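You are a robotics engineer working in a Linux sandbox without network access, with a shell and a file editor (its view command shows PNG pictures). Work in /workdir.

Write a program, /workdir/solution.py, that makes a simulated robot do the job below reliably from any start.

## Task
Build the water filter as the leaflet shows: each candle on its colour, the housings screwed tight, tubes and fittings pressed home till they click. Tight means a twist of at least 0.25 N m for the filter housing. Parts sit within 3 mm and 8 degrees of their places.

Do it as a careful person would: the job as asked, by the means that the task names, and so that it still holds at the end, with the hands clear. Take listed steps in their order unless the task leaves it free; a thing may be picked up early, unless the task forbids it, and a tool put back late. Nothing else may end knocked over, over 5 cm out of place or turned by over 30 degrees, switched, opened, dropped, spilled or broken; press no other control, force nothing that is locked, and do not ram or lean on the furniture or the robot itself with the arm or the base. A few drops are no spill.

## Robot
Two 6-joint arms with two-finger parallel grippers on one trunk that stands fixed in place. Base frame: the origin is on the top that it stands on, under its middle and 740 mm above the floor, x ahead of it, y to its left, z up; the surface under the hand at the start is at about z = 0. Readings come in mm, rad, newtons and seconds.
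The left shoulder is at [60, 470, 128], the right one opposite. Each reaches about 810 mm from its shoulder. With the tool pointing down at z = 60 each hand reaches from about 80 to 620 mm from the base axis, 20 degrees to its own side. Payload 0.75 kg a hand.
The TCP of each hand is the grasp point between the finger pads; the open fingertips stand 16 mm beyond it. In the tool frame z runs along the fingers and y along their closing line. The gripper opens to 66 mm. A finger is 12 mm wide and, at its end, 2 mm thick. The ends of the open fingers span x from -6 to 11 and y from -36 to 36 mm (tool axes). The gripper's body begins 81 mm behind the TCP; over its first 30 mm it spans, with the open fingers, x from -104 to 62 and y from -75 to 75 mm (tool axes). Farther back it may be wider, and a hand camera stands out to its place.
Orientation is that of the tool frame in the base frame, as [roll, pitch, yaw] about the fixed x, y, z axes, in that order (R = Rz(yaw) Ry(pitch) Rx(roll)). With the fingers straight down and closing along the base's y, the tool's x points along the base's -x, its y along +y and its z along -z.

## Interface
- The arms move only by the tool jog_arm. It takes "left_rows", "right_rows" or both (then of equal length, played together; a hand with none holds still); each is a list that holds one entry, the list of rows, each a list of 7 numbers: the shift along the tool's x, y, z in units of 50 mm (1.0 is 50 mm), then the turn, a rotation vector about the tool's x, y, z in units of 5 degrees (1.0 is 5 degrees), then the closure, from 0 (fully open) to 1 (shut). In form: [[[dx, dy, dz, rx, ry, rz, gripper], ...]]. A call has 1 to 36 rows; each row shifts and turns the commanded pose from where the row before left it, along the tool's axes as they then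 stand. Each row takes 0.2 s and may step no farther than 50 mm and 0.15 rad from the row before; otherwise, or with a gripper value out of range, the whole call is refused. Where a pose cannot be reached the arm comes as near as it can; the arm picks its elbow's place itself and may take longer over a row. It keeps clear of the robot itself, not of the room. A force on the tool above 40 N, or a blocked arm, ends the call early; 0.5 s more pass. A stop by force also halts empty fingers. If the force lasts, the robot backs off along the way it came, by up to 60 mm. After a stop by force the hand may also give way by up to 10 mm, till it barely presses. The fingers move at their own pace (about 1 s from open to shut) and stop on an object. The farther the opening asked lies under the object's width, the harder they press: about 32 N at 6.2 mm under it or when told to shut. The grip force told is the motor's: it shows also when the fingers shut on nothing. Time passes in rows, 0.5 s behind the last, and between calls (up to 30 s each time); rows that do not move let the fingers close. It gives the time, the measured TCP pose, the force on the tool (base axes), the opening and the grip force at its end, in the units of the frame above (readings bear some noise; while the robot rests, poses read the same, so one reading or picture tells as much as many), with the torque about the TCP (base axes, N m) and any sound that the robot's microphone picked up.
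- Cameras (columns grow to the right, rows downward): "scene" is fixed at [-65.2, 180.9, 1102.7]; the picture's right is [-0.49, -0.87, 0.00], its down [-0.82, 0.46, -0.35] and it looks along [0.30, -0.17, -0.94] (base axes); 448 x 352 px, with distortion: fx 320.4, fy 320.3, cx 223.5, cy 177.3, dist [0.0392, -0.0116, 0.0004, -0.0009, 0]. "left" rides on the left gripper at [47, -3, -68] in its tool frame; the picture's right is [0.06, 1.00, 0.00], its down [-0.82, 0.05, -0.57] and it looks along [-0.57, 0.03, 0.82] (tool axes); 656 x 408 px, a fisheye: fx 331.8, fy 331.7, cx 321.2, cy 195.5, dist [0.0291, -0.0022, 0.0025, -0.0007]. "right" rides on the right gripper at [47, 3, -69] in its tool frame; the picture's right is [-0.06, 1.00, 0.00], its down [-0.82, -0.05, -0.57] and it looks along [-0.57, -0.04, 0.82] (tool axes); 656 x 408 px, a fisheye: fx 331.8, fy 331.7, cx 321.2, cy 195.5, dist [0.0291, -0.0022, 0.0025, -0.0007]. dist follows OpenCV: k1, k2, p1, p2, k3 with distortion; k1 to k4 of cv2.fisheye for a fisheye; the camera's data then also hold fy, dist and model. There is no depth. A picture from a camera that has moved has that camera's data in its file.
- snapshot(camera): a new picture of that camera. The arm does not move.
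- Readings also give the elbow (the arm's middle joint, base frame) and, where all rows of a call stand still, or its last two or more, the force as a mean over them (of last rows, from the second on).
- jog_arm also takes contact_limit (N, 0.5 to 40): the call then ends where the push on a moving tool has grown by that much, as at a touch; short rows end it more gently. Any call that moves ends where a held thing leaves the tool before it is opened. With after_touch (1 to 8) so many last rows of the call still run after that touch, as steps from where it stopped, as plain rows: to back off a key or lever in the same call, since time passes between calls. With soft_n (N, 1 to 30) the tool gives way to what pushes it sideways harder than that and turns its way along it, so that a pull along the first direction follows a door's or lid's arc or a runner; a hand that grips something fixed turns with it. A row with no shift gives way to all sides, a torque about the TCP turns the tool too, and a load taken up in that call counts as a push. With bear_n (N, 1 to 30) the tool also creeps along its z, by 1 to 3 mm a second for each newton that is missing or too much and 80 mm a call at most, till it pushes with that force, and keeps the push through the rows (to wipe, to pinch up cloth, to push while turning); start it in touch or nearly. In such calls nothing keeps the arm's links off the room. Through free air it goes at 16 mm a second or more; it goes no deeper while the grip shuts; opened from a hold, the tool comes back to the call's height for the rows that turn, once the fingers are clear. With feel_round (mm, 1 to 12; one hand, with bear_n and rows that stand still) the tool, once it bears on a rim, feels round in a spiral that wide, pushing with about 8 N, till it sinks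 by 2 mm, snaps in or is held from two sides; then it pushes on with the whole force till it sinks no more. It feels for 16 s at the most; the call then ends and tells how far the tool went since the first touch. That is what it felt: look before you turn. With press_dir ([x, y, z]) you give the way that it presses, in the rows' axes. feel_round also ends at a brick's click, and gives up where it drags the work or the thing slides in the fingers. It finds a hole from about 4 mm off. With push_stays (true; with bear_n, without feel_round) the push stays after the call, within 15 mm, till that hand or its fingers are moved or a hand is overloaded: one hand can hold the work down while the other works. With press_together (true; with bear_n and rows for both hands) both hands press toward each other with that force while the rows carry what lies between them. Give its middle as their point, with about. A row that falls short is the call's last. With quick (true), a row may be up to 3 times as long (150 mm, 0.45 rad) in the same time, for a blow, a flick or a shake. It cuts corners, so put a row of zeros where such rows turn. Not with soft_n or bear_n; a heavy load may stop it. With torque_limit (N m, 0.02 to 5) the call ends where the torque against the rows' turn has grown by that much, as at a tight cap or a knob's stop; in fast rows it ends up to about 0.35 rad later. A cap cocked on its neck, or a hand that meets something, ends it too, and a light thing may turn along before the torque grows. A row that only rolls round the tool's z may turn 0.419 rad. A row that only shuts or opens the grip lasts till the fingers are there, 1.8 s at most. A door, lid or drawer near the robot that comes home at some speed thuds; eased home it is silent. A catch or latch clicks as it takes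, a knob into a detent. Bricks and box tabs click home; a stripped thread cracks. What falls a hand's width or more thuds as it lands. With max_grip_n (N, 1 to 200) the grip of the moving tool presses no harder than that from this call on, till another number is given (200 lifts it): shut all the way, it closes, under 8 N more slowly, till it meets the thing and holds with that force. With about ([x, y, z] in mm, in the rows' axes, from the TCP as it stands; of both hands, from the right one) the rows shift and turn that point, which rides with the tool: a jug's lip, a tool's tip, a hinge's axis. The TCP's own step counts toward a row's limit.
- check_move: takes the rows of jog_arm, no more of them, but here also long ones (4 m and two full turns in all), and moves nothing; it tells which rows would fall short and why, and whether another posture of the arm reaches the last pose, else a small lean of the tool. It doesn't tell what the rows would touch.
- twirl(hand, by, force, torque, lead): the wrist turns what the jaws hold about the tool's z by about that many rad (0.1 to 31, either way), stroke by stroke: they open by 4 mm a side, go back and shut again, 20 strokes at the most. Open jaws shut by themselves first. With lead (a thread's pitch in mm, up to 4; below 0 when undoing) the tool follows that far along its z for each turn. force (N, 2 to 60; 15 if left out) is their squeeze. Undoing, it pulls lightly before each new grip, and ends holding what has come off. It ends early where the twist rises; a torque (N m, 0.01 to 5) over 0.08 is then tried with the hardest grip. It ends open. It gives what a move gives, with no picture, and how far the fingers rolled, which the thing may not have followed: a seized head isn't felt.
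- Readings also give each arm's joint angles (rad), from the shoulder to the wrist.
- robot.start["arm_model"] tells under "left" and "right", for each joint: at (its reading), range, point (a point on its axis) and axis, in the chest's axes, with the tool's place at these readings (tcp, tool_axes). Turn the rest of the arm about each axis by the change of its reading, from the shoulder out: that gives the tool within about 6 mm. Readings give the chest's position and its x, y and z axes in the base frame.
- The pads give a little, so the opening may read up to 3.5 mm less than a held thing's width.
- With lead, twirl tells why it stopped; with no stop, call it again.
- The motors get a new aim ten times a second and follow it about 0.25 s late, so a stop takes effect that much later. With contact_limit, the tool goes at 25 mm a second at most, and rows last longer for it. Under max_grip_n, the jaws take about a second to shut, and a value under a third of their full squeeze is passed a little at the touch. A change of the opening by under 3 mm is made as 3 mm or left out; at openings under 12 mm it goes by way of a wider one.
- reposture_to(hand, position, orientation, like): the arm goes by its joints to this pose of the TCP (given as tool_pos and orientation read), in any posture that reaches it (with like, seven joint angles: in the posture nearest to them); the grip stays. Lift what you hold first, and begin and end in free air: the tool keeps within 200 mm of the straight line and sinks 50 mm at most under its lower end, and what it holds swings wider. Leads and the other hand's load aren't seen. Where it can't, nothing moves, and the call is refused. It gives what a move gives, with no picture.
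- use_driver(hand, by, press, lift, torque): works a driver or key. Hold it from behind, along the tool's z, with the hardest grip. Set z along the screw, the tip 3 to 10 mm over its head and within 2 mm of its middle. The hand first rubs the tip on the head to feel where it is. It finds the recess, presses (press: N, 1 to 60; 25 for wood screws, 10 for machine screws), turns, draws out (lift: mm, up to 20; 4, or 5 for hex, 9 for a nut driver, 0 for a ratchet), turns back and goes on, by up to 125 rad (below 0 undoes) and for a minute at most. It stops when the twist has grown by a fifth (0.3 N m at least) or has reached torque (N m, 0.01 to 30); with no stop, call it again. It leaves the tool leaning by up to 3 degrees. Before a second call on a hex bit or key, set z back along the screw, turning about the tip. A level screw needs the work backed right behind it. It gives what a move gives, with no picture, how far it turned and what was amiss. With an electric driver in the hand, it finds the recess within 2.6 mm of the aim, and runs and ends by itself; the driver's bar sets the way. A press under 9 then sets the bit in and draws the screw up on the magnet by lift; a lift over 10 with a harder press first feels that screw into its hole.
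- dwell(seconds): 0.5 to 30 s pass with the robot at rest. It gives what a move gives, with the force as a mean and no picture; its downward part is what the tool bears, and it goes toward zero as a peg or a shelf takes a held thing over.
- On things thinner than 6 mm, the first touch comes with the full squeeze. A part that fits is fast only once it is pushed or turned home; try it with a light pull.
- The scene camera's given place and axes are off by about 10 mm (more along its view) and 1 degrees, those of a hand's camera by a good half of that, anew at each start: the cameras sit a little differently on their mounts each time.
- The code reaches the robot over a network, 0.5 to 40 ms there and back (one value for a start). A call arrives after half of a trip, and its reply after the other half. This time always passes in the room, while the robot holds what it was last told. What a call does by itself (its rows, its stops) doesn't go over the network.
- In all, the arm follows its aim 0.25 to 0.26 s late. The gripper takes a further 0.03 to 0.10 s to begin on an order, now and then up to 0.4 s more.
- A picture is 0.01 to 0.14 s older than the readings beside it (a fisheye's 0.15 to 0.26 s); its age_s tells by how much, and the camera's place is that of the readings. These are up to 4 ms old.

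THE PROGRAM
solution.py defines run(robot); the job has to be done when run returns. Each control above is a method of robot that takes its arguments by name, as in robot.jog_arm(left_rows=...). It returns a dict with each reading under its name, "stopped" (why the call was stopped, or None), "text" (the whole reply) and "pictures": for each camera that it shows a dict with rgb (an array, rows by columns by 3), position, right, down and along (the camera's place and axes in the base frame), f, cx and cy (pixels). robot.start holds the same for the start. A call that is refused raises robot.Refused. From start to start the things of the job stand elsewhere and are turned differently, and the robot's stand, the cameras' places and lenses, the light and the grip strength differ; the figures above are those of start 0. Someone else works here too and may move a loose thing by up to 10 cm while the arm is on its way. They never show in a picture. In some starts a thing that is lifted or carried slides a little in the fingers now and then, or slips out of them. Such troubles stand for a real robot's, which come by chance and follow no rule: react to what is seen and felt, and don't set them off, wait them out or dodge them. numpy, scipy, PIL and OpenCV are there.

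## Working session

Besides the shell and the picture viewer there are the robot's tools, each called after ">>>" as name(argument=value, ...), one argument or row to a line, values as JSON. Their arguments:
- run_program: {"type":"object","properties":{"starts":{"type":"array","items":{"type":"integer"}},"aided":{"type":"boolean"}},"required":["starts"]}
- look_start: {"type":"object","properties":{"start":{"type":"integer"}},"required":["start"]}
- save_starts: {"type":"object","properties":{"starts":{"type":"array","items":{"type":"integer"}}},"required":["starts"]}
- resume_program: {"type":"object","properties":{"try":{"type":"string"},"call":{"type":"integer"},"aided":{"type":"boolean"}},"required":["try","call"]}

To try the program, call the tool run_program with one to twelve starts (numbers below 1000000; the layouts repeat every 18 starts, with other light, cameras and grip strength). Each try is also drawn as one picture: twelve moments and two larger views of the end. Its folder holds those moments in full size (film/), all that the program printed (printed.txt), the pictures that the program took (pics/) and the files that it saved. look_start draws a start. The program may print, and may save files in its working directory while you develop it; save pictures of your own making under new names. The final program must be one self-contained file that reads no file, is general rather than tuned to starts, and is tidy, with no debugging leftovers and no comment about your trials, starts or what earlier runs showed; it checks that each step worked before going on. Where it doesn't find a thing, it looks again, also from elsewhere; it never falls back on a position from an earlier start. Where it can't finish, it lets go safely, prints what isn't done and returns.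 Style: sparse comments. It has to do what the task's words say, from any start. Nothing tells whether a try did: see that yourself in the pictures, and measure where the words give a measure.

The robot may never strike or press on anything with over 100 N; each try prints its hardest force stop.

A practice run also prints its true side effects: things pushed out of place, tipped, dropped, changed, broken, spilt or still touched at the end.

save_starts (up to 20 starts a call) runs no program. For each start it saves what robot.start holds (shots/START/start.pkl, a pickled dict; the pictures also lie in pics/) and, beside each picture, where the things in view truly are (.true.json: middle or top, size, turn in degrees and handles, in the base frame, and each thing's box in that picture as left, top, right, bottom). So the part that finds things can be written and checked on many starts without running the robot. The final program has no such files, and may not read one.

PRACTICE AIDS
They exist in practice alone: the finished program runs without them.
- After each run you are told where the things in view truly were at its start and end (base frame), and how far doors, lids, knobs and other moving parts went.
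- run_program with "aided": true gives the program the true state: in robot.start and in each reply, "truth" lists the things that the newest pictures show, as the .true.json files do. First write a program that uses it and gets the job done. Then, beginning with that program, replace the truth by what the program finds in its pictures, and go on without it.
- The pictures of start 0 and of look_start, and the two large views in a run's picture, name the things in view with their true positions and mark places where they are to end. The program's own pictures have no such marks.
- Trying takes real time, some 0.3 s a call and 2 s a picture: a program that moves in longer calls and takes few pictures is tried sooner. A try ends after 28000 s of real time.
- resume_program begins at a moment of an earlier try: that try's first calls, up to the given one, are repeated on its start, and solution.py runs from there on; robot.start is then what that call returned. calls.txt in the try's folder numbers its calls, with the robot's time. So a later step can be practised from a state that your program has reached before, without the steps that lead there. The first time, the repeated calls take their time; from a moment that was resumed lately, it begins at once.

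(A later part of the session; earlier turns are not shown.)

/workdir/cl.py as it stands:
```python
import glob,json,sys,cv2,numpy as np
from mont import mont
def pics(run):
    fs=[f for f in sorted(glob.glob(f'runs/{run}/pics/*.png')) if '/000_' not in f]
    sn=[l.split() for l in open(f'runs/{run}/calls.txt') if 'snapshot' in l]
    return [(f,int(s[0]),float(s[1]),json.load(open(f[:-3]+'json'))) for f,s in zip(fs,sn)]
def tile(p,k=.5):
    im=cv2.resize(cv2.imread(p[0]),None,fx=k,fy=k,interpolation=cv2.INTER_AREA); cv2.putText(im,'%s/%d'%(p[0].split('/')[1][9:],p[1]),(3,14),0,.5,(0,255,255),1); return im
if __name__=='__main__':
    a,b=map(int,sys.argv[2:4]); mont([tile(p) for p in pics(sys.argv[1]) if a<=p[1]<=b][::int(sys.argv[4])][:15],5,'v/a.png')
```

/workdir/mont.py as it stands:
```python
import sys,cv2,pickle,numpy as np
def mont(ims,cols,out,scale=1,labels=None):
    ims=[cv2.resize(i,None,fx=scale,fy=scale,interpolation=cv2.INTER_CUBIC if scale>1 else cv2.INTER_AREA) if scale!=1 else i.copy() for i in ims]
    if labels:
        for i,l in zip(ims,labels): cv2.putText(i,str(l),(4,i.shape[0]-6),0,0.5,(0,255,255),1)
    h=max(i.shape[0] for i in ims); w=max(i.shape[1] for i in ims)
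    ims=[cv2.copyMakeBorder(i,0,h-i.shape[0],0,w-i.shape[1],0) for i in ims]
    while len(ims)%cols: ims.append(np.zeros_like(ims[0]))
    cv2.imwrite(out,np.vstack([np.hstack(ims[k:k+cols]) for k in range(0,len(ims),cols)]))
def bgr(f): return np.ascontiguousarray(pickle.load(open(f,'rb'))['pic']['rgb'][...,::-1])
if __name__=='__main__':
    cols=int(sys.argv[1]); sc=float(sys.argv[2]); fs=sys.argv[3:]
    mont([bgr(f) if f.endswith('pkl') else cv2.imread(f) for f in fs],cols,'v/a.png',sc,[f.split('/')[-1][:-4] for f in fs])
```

View /workdir/v/a.png

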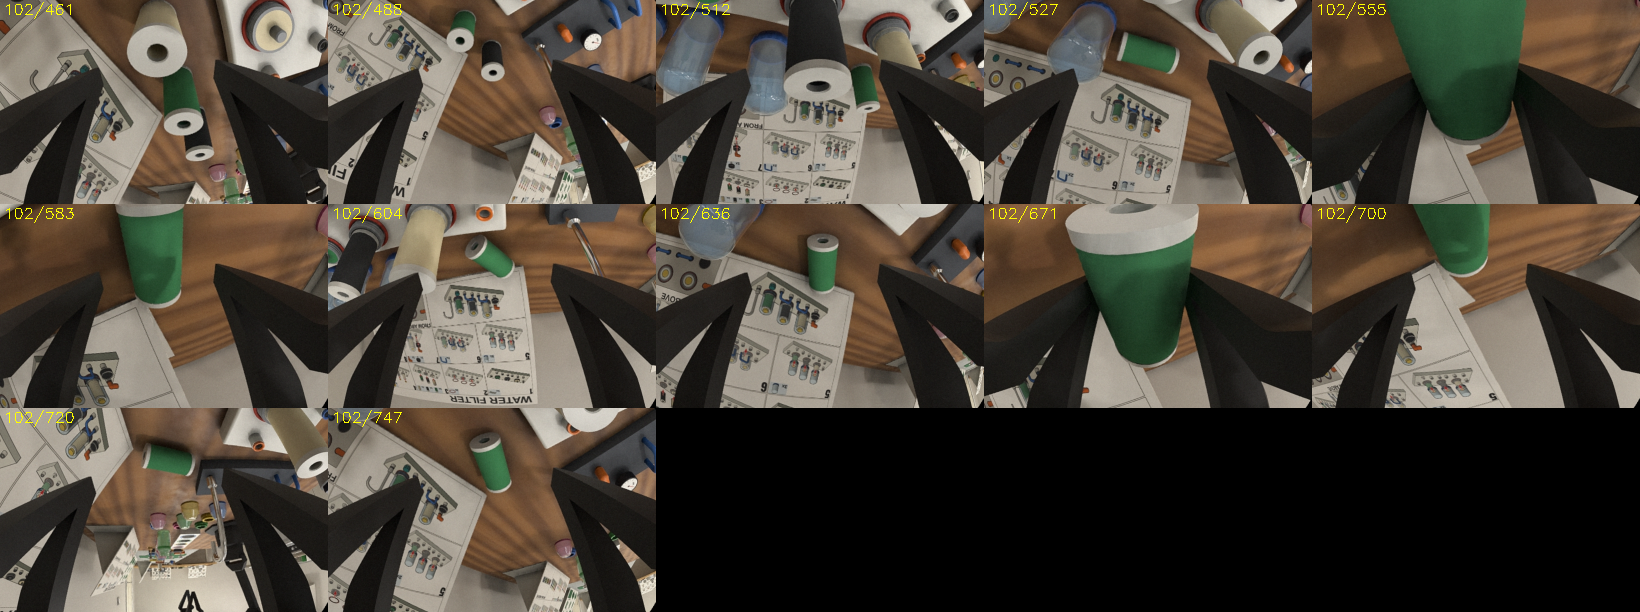

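```bash
cd /workdir && python3 cl.py 033_start102 478 560 1 && sed -n 478,530p runs/033_start102/calls.txt | cut -c1-150; cat runs/033_start102/printed.txt; python3 - <<'E'
from cl import *
ps=pics('033_start102')
print([p[1] for p in ps][:140])
E
```

```text
478 657.9 s jog_arm
479 659.0 s jog_arm
480 660.1 s jog_arm
481 661.5 s jog_arm
482 663.8 s jog_arm
483 666.4 s jog_arm
484 667.1 s jog_arm
485 667.1 s snapshot
486 670.6 s jog_arm
487 671.3 s jog_arm
488 671.4 s snapshot
489 674.2 s jog_arm
490 675.0 s jog_arm
491 675.0 s snapshot
492 678.5 s jog_arm
493 679.2 s jog_arm
494 679.3 s snapshot
495 695.3 s jog_arm
496 696.0 s jog_arm
497 696.0 s snapshot
498 697.5 s jog_arm
499 698.2 s jog_arm
500 698.2 s snapshot
501 700.2 s jog_arm
502 701.4 s jog_arm
503 702.2 s jog_arm
504 703.1 s jog_arm
505 703.9 s jog_arm
506 704.6 s jog_arm
507 705.8 s jog_arm
508 707.3 s jog_arm
509 709.5 s jog_arm
510 713.3 s jog_arm
511 714.0 s jog_arm
512 714.1 s snapshot
513 718.1 s jog_arm
514 718.9 s jog_arm
515 718.9 s snapshot
516 721.6 s jog_arm
517 722.4 s jog_arm
518 722.4 s snapshot
519 726.0 s jog_arm
520 726.7 s jog_arm
521 726.8 s snapshot
522 756.8 s jog_arm
523 757.5 s jog_arm
524 757.6 s snapshot
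525 759.0 s jog_arm
526 759.7 s jog_arm
527 759.7 s snapshot
528 761.2 s jog_arm
529 762.2 s jog_arm
530 762.9 s jog_arm
The water filter is built.
[4, 7, 10, 13, 16, 19, 22, 25, 28, 31, 34, 37, 41, 44, 47, 50, 53, 56, 59, 63, 68, 71, 81, 96, 99, 114, 117, 120, 123, 131, 149, 152, 169, 172, 190, 193, 209, 212, 215, 218, 225, 239, 242, 254, 257, 273, 276, 279, 282, 289, 301, 311, 314, 317, 320, 327, 333, 344, 347, 350, 353, 362, 365, 368, 371, 374, 377, 383, 391, 394, 397, 400, 403, 406, 417, 425, 428, 431, 434, 437, 440, 452, 455, 458, 461, 464, 467, 477, 485, 488, 491, 494, 497, 500, 512, 515, 518, 521, 524, 527, 538, 546, 549, 552, 555, 558, 561, 572, 580, 583, 586, 589, 592, 595, 604, 612, 623, 626, 631, 636, 639, 646, 657, 668, 671, 674, 677, 684, 689, 700, 703, 706, 709, 716, 720, 731, 734, 737, 740, 747]
```

View /workdir/v/a.png

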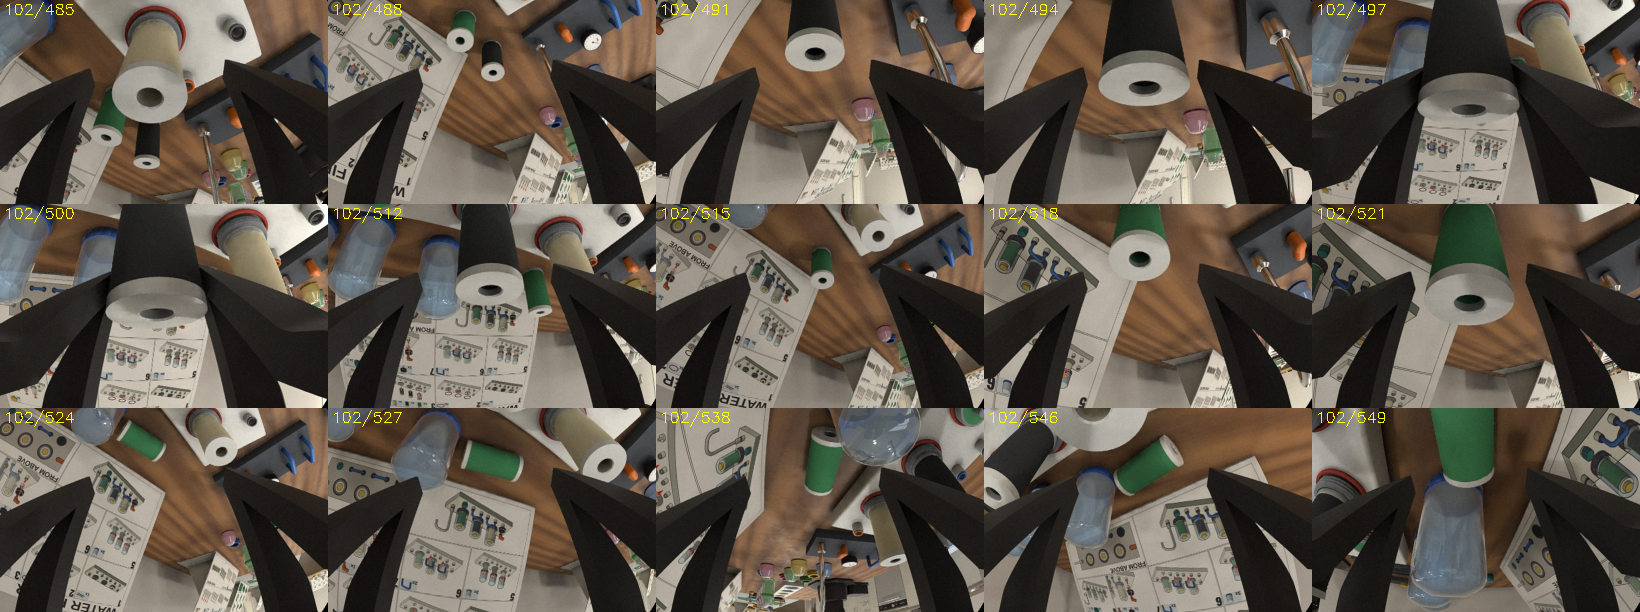

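```bash
cd /workdir && ls runs/033_start102/pics | grep png | wc -l; grep -c snapshot runs/033_start102/calls.txt; ls runs/033_start102/pics | grep png | sed -n '1,8p;95,110p' | tr '\n' ' '; cat runs/033_start102/pics/100_*.json | head -c 900; echo; sed -n 1,12p runs/033_start102/calls.txt; cat src/c_arm.py
```

```text
193
190
000_left.png 000_right.png 000_scene.png 004_right.png 008_right.png 011_right.png 015_right.png 018_right.png 359_right.png 366_right.png 372_right.png 384_right.png 387_right.png 390_right.png 394_right.png 403_right.png 406_right.png 409_right.png 413_right.png 416_right.png 419_right.png 426_right.png 434_right.png 437_right.png 
1 1.4 s jog_arm
2 3.5 s jog_arm
3 4.2 s jog_arm
4 4.3 s snapshot
5 5.8 s jog_arm
6 6.5 s jog_arm
7 6.6 s snapshot
8 8.1 s jog_arm
9 8.9 s jog_arm
10 8.9 s snapshot
11 12.1 s jog_arm
12 12.8 s jog_arm


# ---------------------------------------------------------------- the arms

JOINTS = [0, 1, 3, 4, 5, 6]
DOWN = pose(np.diag([-1., 1., -1.]))
OPEN = 66.
PLAY = np.array([4.5, 7.5, 7.3, 2.4, .8, 3.6]) / 1000
STIFFNESS = np.array([320., 320., 320., 55., 55., 55.]) * 1000


def hand_at(p, yaw=0., lean=0., bank=0.):
    """Fingers down; lean swings them ahead about their closing line, bank swings them sideways."""
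    return upright(p, yaw) @ turn('x', bank) @ turn('y', -lean) @ DOWN


class Arm:
    def __init__(self, robot, side):
        self.robot, self.side = robot, side
        start = robot.start
        model = start['arm_model'][side]
        self.axes = unit(np.array(model['axis'], float)[JOINTS])
        self.points = np.array(model['point'], float)[JOINTS] + start['chest position']
        self.zero = np.array(model['at'])[JOINTS]
        self.limits = np.array(model['range'])[JOINTS]
        self.home = pose(Rotation.from_matrix(np.array(model['tool_axes']).T).as_matrix(),
                         np.add(model['tcp'], start['chest position']))
        self.offsets, self.base, self.slack = np.zeros(6), np.zeros(3), np.zeros(6)
        self.heard, self.cast, self.elbow_room = '', None, None
        self.read(start)
        self.closure = 1 - min(self.width / OPEN, 1.)
        shot = start['pictures'][side]
        axes = Rotation.from_matrix(np.array([shot['right'], shot['down'], shot['along']]).T).as_matrix()
        self.mount = inv(self.tool) @ pose(axes, shot['position'])

    def links(self, q):
        T, axes, points = np.eye(4), [], []
        for axis, point, angle in zip(self.axes, self.points, q - self.zero):
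            axes.append(T[:3, :3] @ axis)
            points.append(apply(T, point))
            R = rot(axis * angle)
            T = T @ pose(R, point - R @ point)
        return T @ self.home, np.array(axes), np.array(points)

    def chain(self, q):
        T, axes, points = self.links(q)
        return T, np.c_[np.cross(axes, T[:3, 3] - points), axes].T

    def bones(self, q):
        """Both ends of the crook of the upper arm, and points along the forearm."""
        _, axes, points = self.links(q)
        crook = points[1] + .98 * rot(-.2 * axes[1]) @ (points[2] - points[1])
        return np.r_[[crook - 38 * axes[1], crook + 38 * axes[1]], np.linspace(points[2], points[4], 5)]

    def solve(self, T, q):
        for _ in range(40):
            now, J = self.chain(q)
            miss = np.r_[T[:3, 3] - now[:3, 3], 200 * rotvec(T[:3, :3] @ now[:3, :3].T)]
            if np.abs(miss).max() < .005:
                return q
            J[3:] *= 200
            step = np.linalg.solve(J.T @ J + 4 * np.eye(6), J.T @ miss)
            q = q + step * min(1., .5 / np.abs(step).max())
        return None

    def true_pose(self, q):
        return pose(p=self.base) @ self.chain(q + self.offsets)[0]

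    def joints_for(self, T):
        """Joint readings that put the fingers at T, elbow up and wrist unflipped; None if there are none."""
        T = pose(p=-self.base) @ T
        wrist = T[:3, 3] - 200 * T[:3, 2] - self.points[1]
        heading = np.arctan2(wrist[1], wrist[0])
        sign = self.axes[0, 2]
        twist = (heading - np.arctan2(-T[0, 1], T[1, 1]) + np.pi) % (2 * np.pi) - np.pi
        q = self.solve(T, np.array([sign * heading, 0, 1.6, 0, 1.4, sign * twist]))
        if q is None:
            return None
        q = q - self.offsets
        inside = (q > self.limits[:, 0] + .04).all() and (q < self.limits[:, 1] - .04).all()
        return q if inside and q[4] > .3 and abs(q[3]) < 1.45 and self.elbow_room(q) > -7 else None

    def read(self, reply):
        self.reply = reply
        told = pose(Rotation.from_euler('xyz', reply[self.side + '_orientation']).as_matrix(), reply[self.side + '_tool_pos'])
        coarse = np.array(reply[self.side + '_joint angles'])[JOINTS]
        q = self.solve(told, coarse)
        self.q = coarse if q is None or np.abs(q - coarse).max() > .01 else q
        self.width = reply[self.side + '_gripper_width']
        self.force, self.torque = np.array(reply[self.side + '_force']), np.array(reply[self.side + '_torque'])
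        self.heard += reply.get('heard') or ''

    @property
    def tool(self):
        return self.true_pose(self.q)

    def jog(self, rows, **options):
        for k in range(0, len(rows), 36):
            self.read(self.robot.jog_arm(**{self.side + '_rows': [rows[k:k + 36]]}, **options))
            if self.reply['stopped']:
                break
        return self.reply

    def still(self, n):
        return [[0., 0., 0., 0., 0., 0., self.closure]] * n

    def rows(self, A, B, stride):
        way, spin = B[:3, 3] - A[:3, 3], rotvec(A[:3, :3].T @ B[:3, :3])
        n = max(1, int(np.ceil(max(np.linalg.norm(way) / stride, np.linalg.norm(spin) / .14))))
        return [[*map(float, (A[:3, :3] @ rot(spin * k / n)).T @ way / n / 50), *map(float, np.degrees(spin) / n / 5), self.closure]
                for k in range(n)]

    def drive(self, goals, stride, wait=0, **options):
        """Runs through joint goals in straight lines, taking up the play that friction leaves in each joint."""
        before, aim = self.q, self.chain(self.q + self.slack)[0]
        q, slack, rows = self.q, self.slack, []
        for goal in goals:
            (A, _), (B, J) = self.chain(q), self.chain(goal)
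            ending = np.linalg.lstsq(J, np.r_[B[:3, 3] - A[:3, 3], rotvec(B[:3, :3] @ A[:3, :3].T)], rcond=None)[0]
            moves = np.abs(ending) > 4e-4
            slack = np.where(moves, np.sign(ending) * np.maximum(PLAY, np.sign(ending) * slack), slack)
            target = self.chain(goal + slack)[0]
            rows += self.rows(aim, target, stride)
            q, aim = goal, target
        self.jog(rows + self.still(wait), **options)
        ran = np.abs(self.q - before) > .002
        left = np.clip(q + slack - self.q, -1.6 * PLAY, 1.6 * PLAY)
        self.slack = np.where(ran & moves, np.sign(ending) * PLAY, left)
        if self.reply['stopped']:
            self.slack = np.zeros(6)
        return self.reply['stopped']

    def move(self, *path, stride=40., wait=0, **options):
        goals = [self.joints_for(T) for T in path]
        if any(goal is None for goal in goals):
            raise Trouble('a pose is out of reach')
        return self.drive(goals, stride, wait, **options)

    def reach(self, *path, **options):
        if self.move(*path, **options):
            raise Trouble('the %s arm was stopped' % self.side)

    def back_off(self, distance):
        """Draws back along the fingers, as far as the arm can."""
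        way = (self.tool @ shift(z=-share * distance) for share in (1, .8, .6, .4, .2))
        self.move(next((T for T in way if self.joints_for(T) is not None), self.tool), stride=10)

    def push(self, rows, **options):
        self.jog(self.still(rows), **options)
        self.slack = np.zeros(6)

    def bear(self, force, point):
        """Winds the soft joints up so that a point of the tool pushes with this force alone."""
        T, J = self.chain(self.q)
        wanted = np.r_[force + self.force, np.cross(T[:3, :3] @ point, force) + 1000 * self.torque]
        self.jog(self.rows(T, self.chain(self.q + J.T @ wanted / STIFFNESS)[0], 3.))
        self.slack = np.zeros(6)

    def may_go(self, T):
        """Whether the robot lets the hand come down to T, which it may refuse beside its own plinth."""
        inward = (self.points[1] - T[:3, 3]) * [1, 1, 0]
        if np.linalg.norm(inward) > 230:
            return True
        T = pose(p=3 * unit(inward) - 2 * UP) @ T
        goals = [self.joints_for(goal) for goal in (shift(z=200 - T[2, 3]) @ T, T @ shift(z=-50), T)]
        if any(q is None for q in goals):
            return False
        poses = [self.chain(q)[0] for q in (*np.linspace(self.q, goals[0], 4), *goals[1:])]
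        rows = [[*map(float, to_vec(inv(a) @ b) / spread(50, 5)), .4] for a, b in zip(poses, poses[1:])]
        return 'fall short' not in self.robot.check_move(**{self.side + '_rows': [rows]})['text']

    def settle(self, T, tip=(0, 0, 15), within=.5, height=1., tries=8):
        """Brings a point of the tool to where pose T puts it; small errors are left to the finer wrist joints."""
        tip = np.asarray(tip, float)
        for k in range(tries):
            now = self.tool
            miss = np.r_[apply(T, tip) - apply(now, tip), rotvec(T[:3, :3] @ now[:3, :3].T)]
            if np.hypot(*miss[:2]) < within and abs(miss[2]) < height and np.linalg.norm(miss[3:]) < .02:
                return True
            J = self.chain(self.q + self.offsets)[1]
            J[:3] += np.cross(J[3:].T, now[:3, :3] @ tip).T
            weight = np.array([1, 1, .6 * within / height, 30, 30, 30])
            J, miss = J * weight[:, None], miss * weight
            best = None
            for used in ([3, 4], [3, 4, 5], [0, 3, 4, 5], [1, 3, 4, 5], [2, 3, 4, 5], [1, 2, 3, 4, 5], [0, 1, 2, 3, 4, 5]):
                step = np.zeros(6)
                step[used] = np.linalg.lstsq(J[:, used], miss, rcond=None)[0]
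                cost = np.sum((J @ step - miss) ** 2) + np.sum((J[:, used] * .0008) ** 2)
                if best is None or cost < best[0]:
                    best = cost, step
            if self.drive([self.q + min(.7 if k > 1 else 1, .12 / np.abs(best[1]).max()) * best[1]], 10.):
                return False
        return False

    def grip(self, width, **options):
        self.closure = float(np.clip(1 - width / OPEN, 0, 1))
        self.jog(self.still(2), **options)
        return self.width

    def look(self, masked=True):
        self.jog(self.still(1))
        reply = self.robot.snapshot(camera=self.side)
        self.heard += reply.get('heard') or ''
        picture = Picture(reply['pictures'][self.side], self.tool, self.mount, self.width, self.cast)
        picture.q = self.q
        if masked:
            picture.mask_fingers()
        return picturecat: 'runs/033_start102/pics/100_*.json': No such file or directory
```

```bash
cd /workdir && sed -i "s#sorted(glob.glob(f'runs/{run}/pics/\*.png'))#sorted(glob.glob(f'runs/{run}/pics/*.png'),key=lambda f:int(f.split('/')[-1].split('_')[0]))#" cl.py && grep -n sorted cl.py && python3 cl.py 033_start102 340 770 6 && sed -n 350,372p runs/033_start102/calls.txt | tr '\n' ';'
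```

```text
4:    fs=[f for f in sorted(glob.glob(f'runs/{run}/pics/*.png'),key=lambda f:int(f.split('/')[-1].split('_')[0])) if '/000_' not in f]
350 414.2 s snapshot;351 415.8 s jog_arm;352 416.5 s jog_arm;353 416.6 s snapshot;354 417.4 s jog_arm;355 418.8 s jog_arm;356 420.3 s jog_arm;357 421.8 s jog_arm;358 423.0 s jog_arm;359 424.1 s jog_arm;360 425.9 s jog_arm;361 426.7 s jog_arm;362 426.7 s snapshot;363 430.2 s jog_arm;364 430.9 s jog_arm;365 430.9 s snapshot;366 434.9 s jog_arm;367 435.6 s jog_arm;368 435.7 s snapshot;369 442.2 s jog_arm;370 443.0 s jog_arm;371 443.0 s snapshot;372 457.9 s jog_arm;
```

View /workdir/v/a.png

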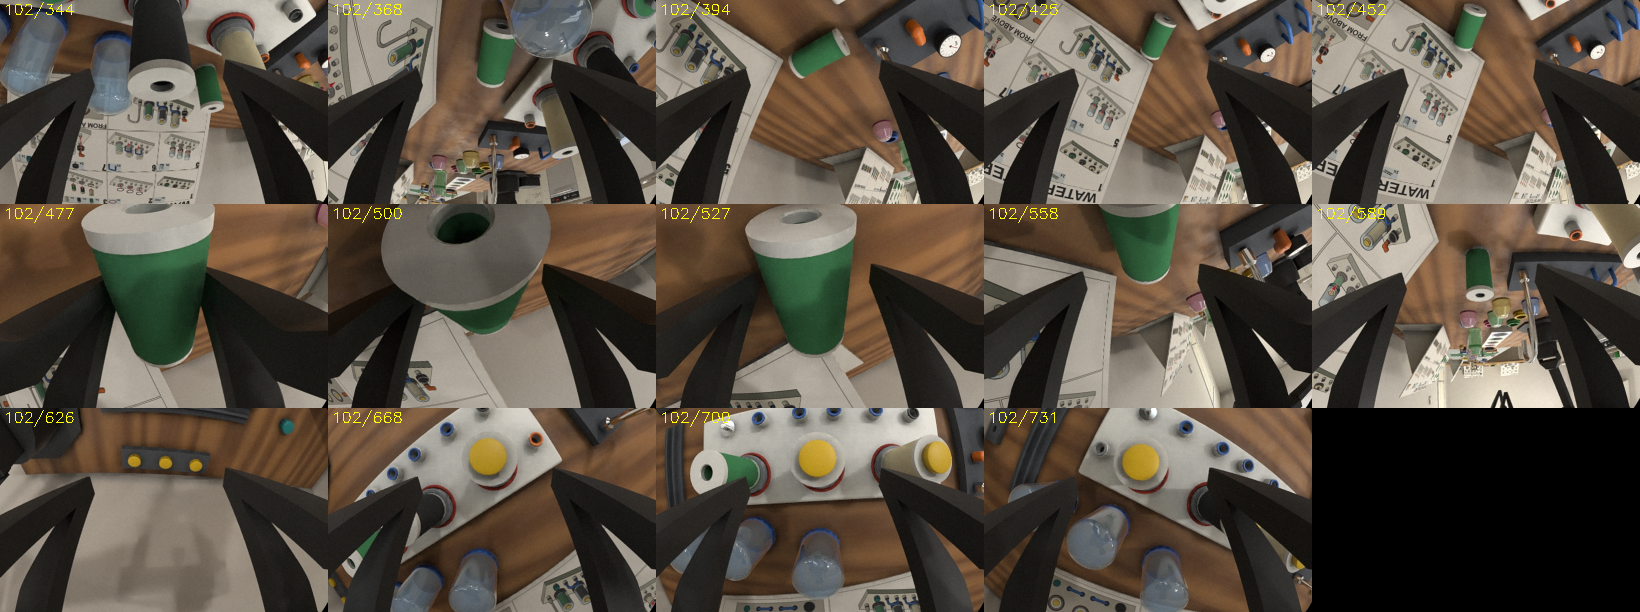

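```bash
cd /workdir && ls runs/033_start101/pics | grep png | sort -n | tail -1; python3 cl.py 033_start101 660 730 1; cp v/a.png v/b.png; sed -n 672,716p runs/033_start101/calls.txt | tr '\n' ';'; python3 - <<'E'
import cv2,glob
from mont import mont
ims=[];ls=[]
for s in range(97,109):
    im=cv2.imread(f'runs/033_start{s}/film.png')
    ims.append(im[600:1000,0:640]); ls.append(s)
mont(ims,3,'v/a.png',1,ls)
E
```

```text
921_right.png
672 905.8 s jog_arm;673 907.9 s jog_arm;674 908.6 s jog_arm;675 908.6 s snapshot;676 912.8 s jog_arm;677 913.5 s jog_arm;678 913.5 s snapshot;679 915.1 s jog_arm;680 915.8 s jog_arm;681 915.9 s snapshot;682 916.8 s jog_arm;683 918.4 s jog_arm;684 920.1 s jog_arm;685 921.3 s jog_arm;686 922.5 s jog_arm;687 923.6 s jog_arm;688 925.0 s jog_arm;689 926.9 s jog_arm;690 928.5 s jog_arm;691 929.3 s jog_arm;692 929.3 s snapshot;693 933.1 s jog_arm;694 933.9 s jog_arm;695 933.9 s snapshot;696 936.2 s jog_arm;697 937.0 s jog_arm;698 937.0 s snapshot;699 940.5 s jog_arm;700 941.2 s jog_arm;701 941.3 s snapshot;702 959.6 s jog_arm;703 960.3 s jog_arm;704 960.3 s snapshot;705 961.9 s jog_arm;706 962.6 s jog_arm;707 962.7 s snapshot;708 964.2 s jog_arm;709 965.6 s jog_arm;710 967.3 s jog_arm;711 970.0 s jog_arm;712 970.7 s jog_arm;713 971.5 s jog_arm;714 971.5 s snapshot;715 972.5 s jog_arm;716 973.3 s jog_arm;
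```

View /workdir/v/b.png

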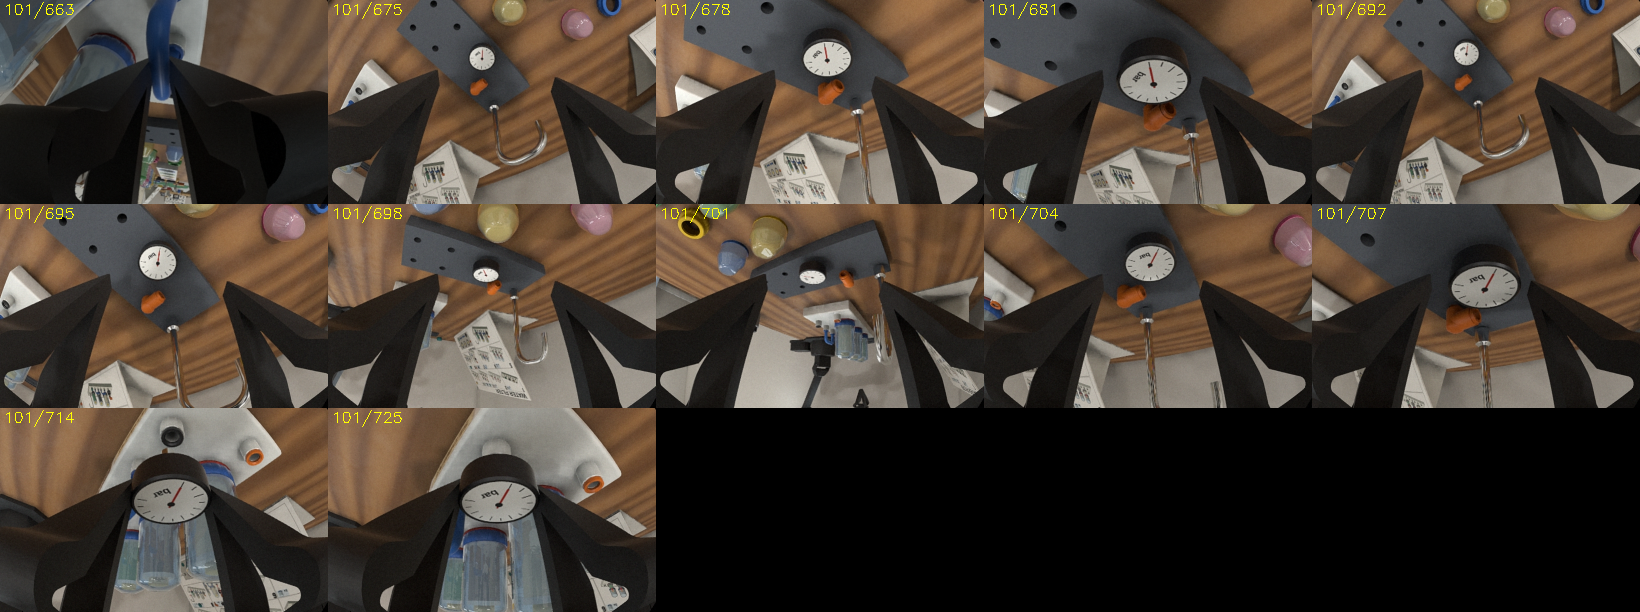

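View /workdir/v/a.png

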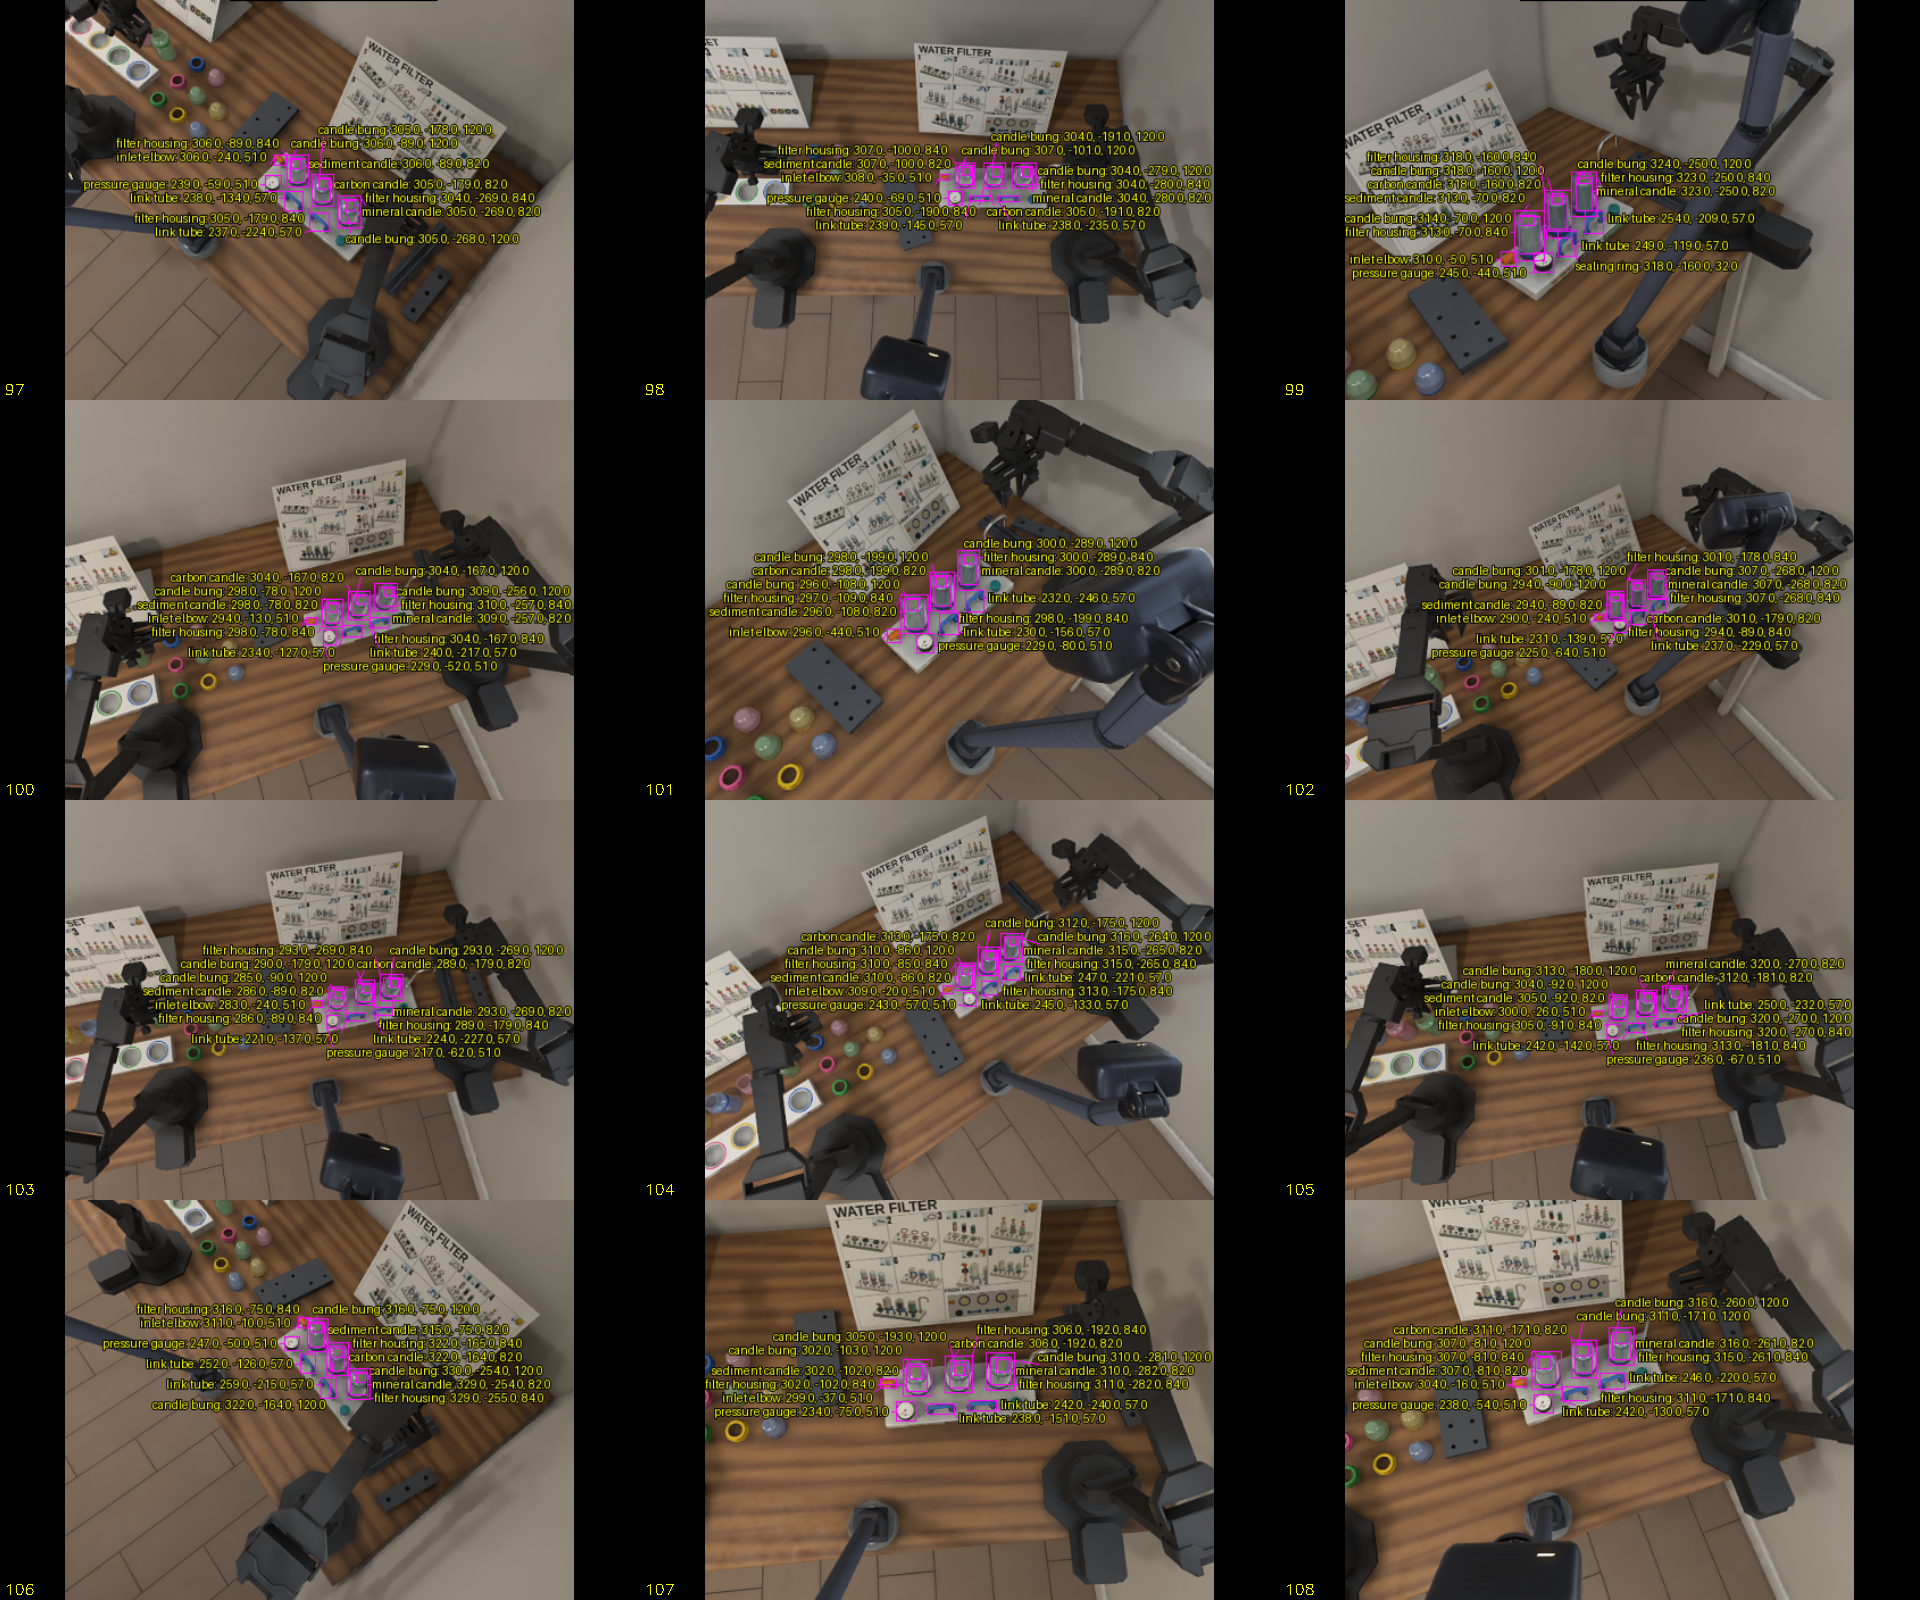

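```bash
cd /workdir && python3 - <<'E'
from cl import *
ims=[]
for s in range(97,109):
    ps=pics(f'033_start{s}')
    ims.append(tile(ps[-1],.6))
mont(ims,4,'v/a.png')
ims=[]
for s in range(97,109):
    f=sorted(glob.glob(f'runs/033_start{s}/film/11_*'))[0]
    ims.append(cv2.imread(f))
mont(ims,4,'v/b.png',.75,list(range(97,109)))
E
```

```text
(no output)
```

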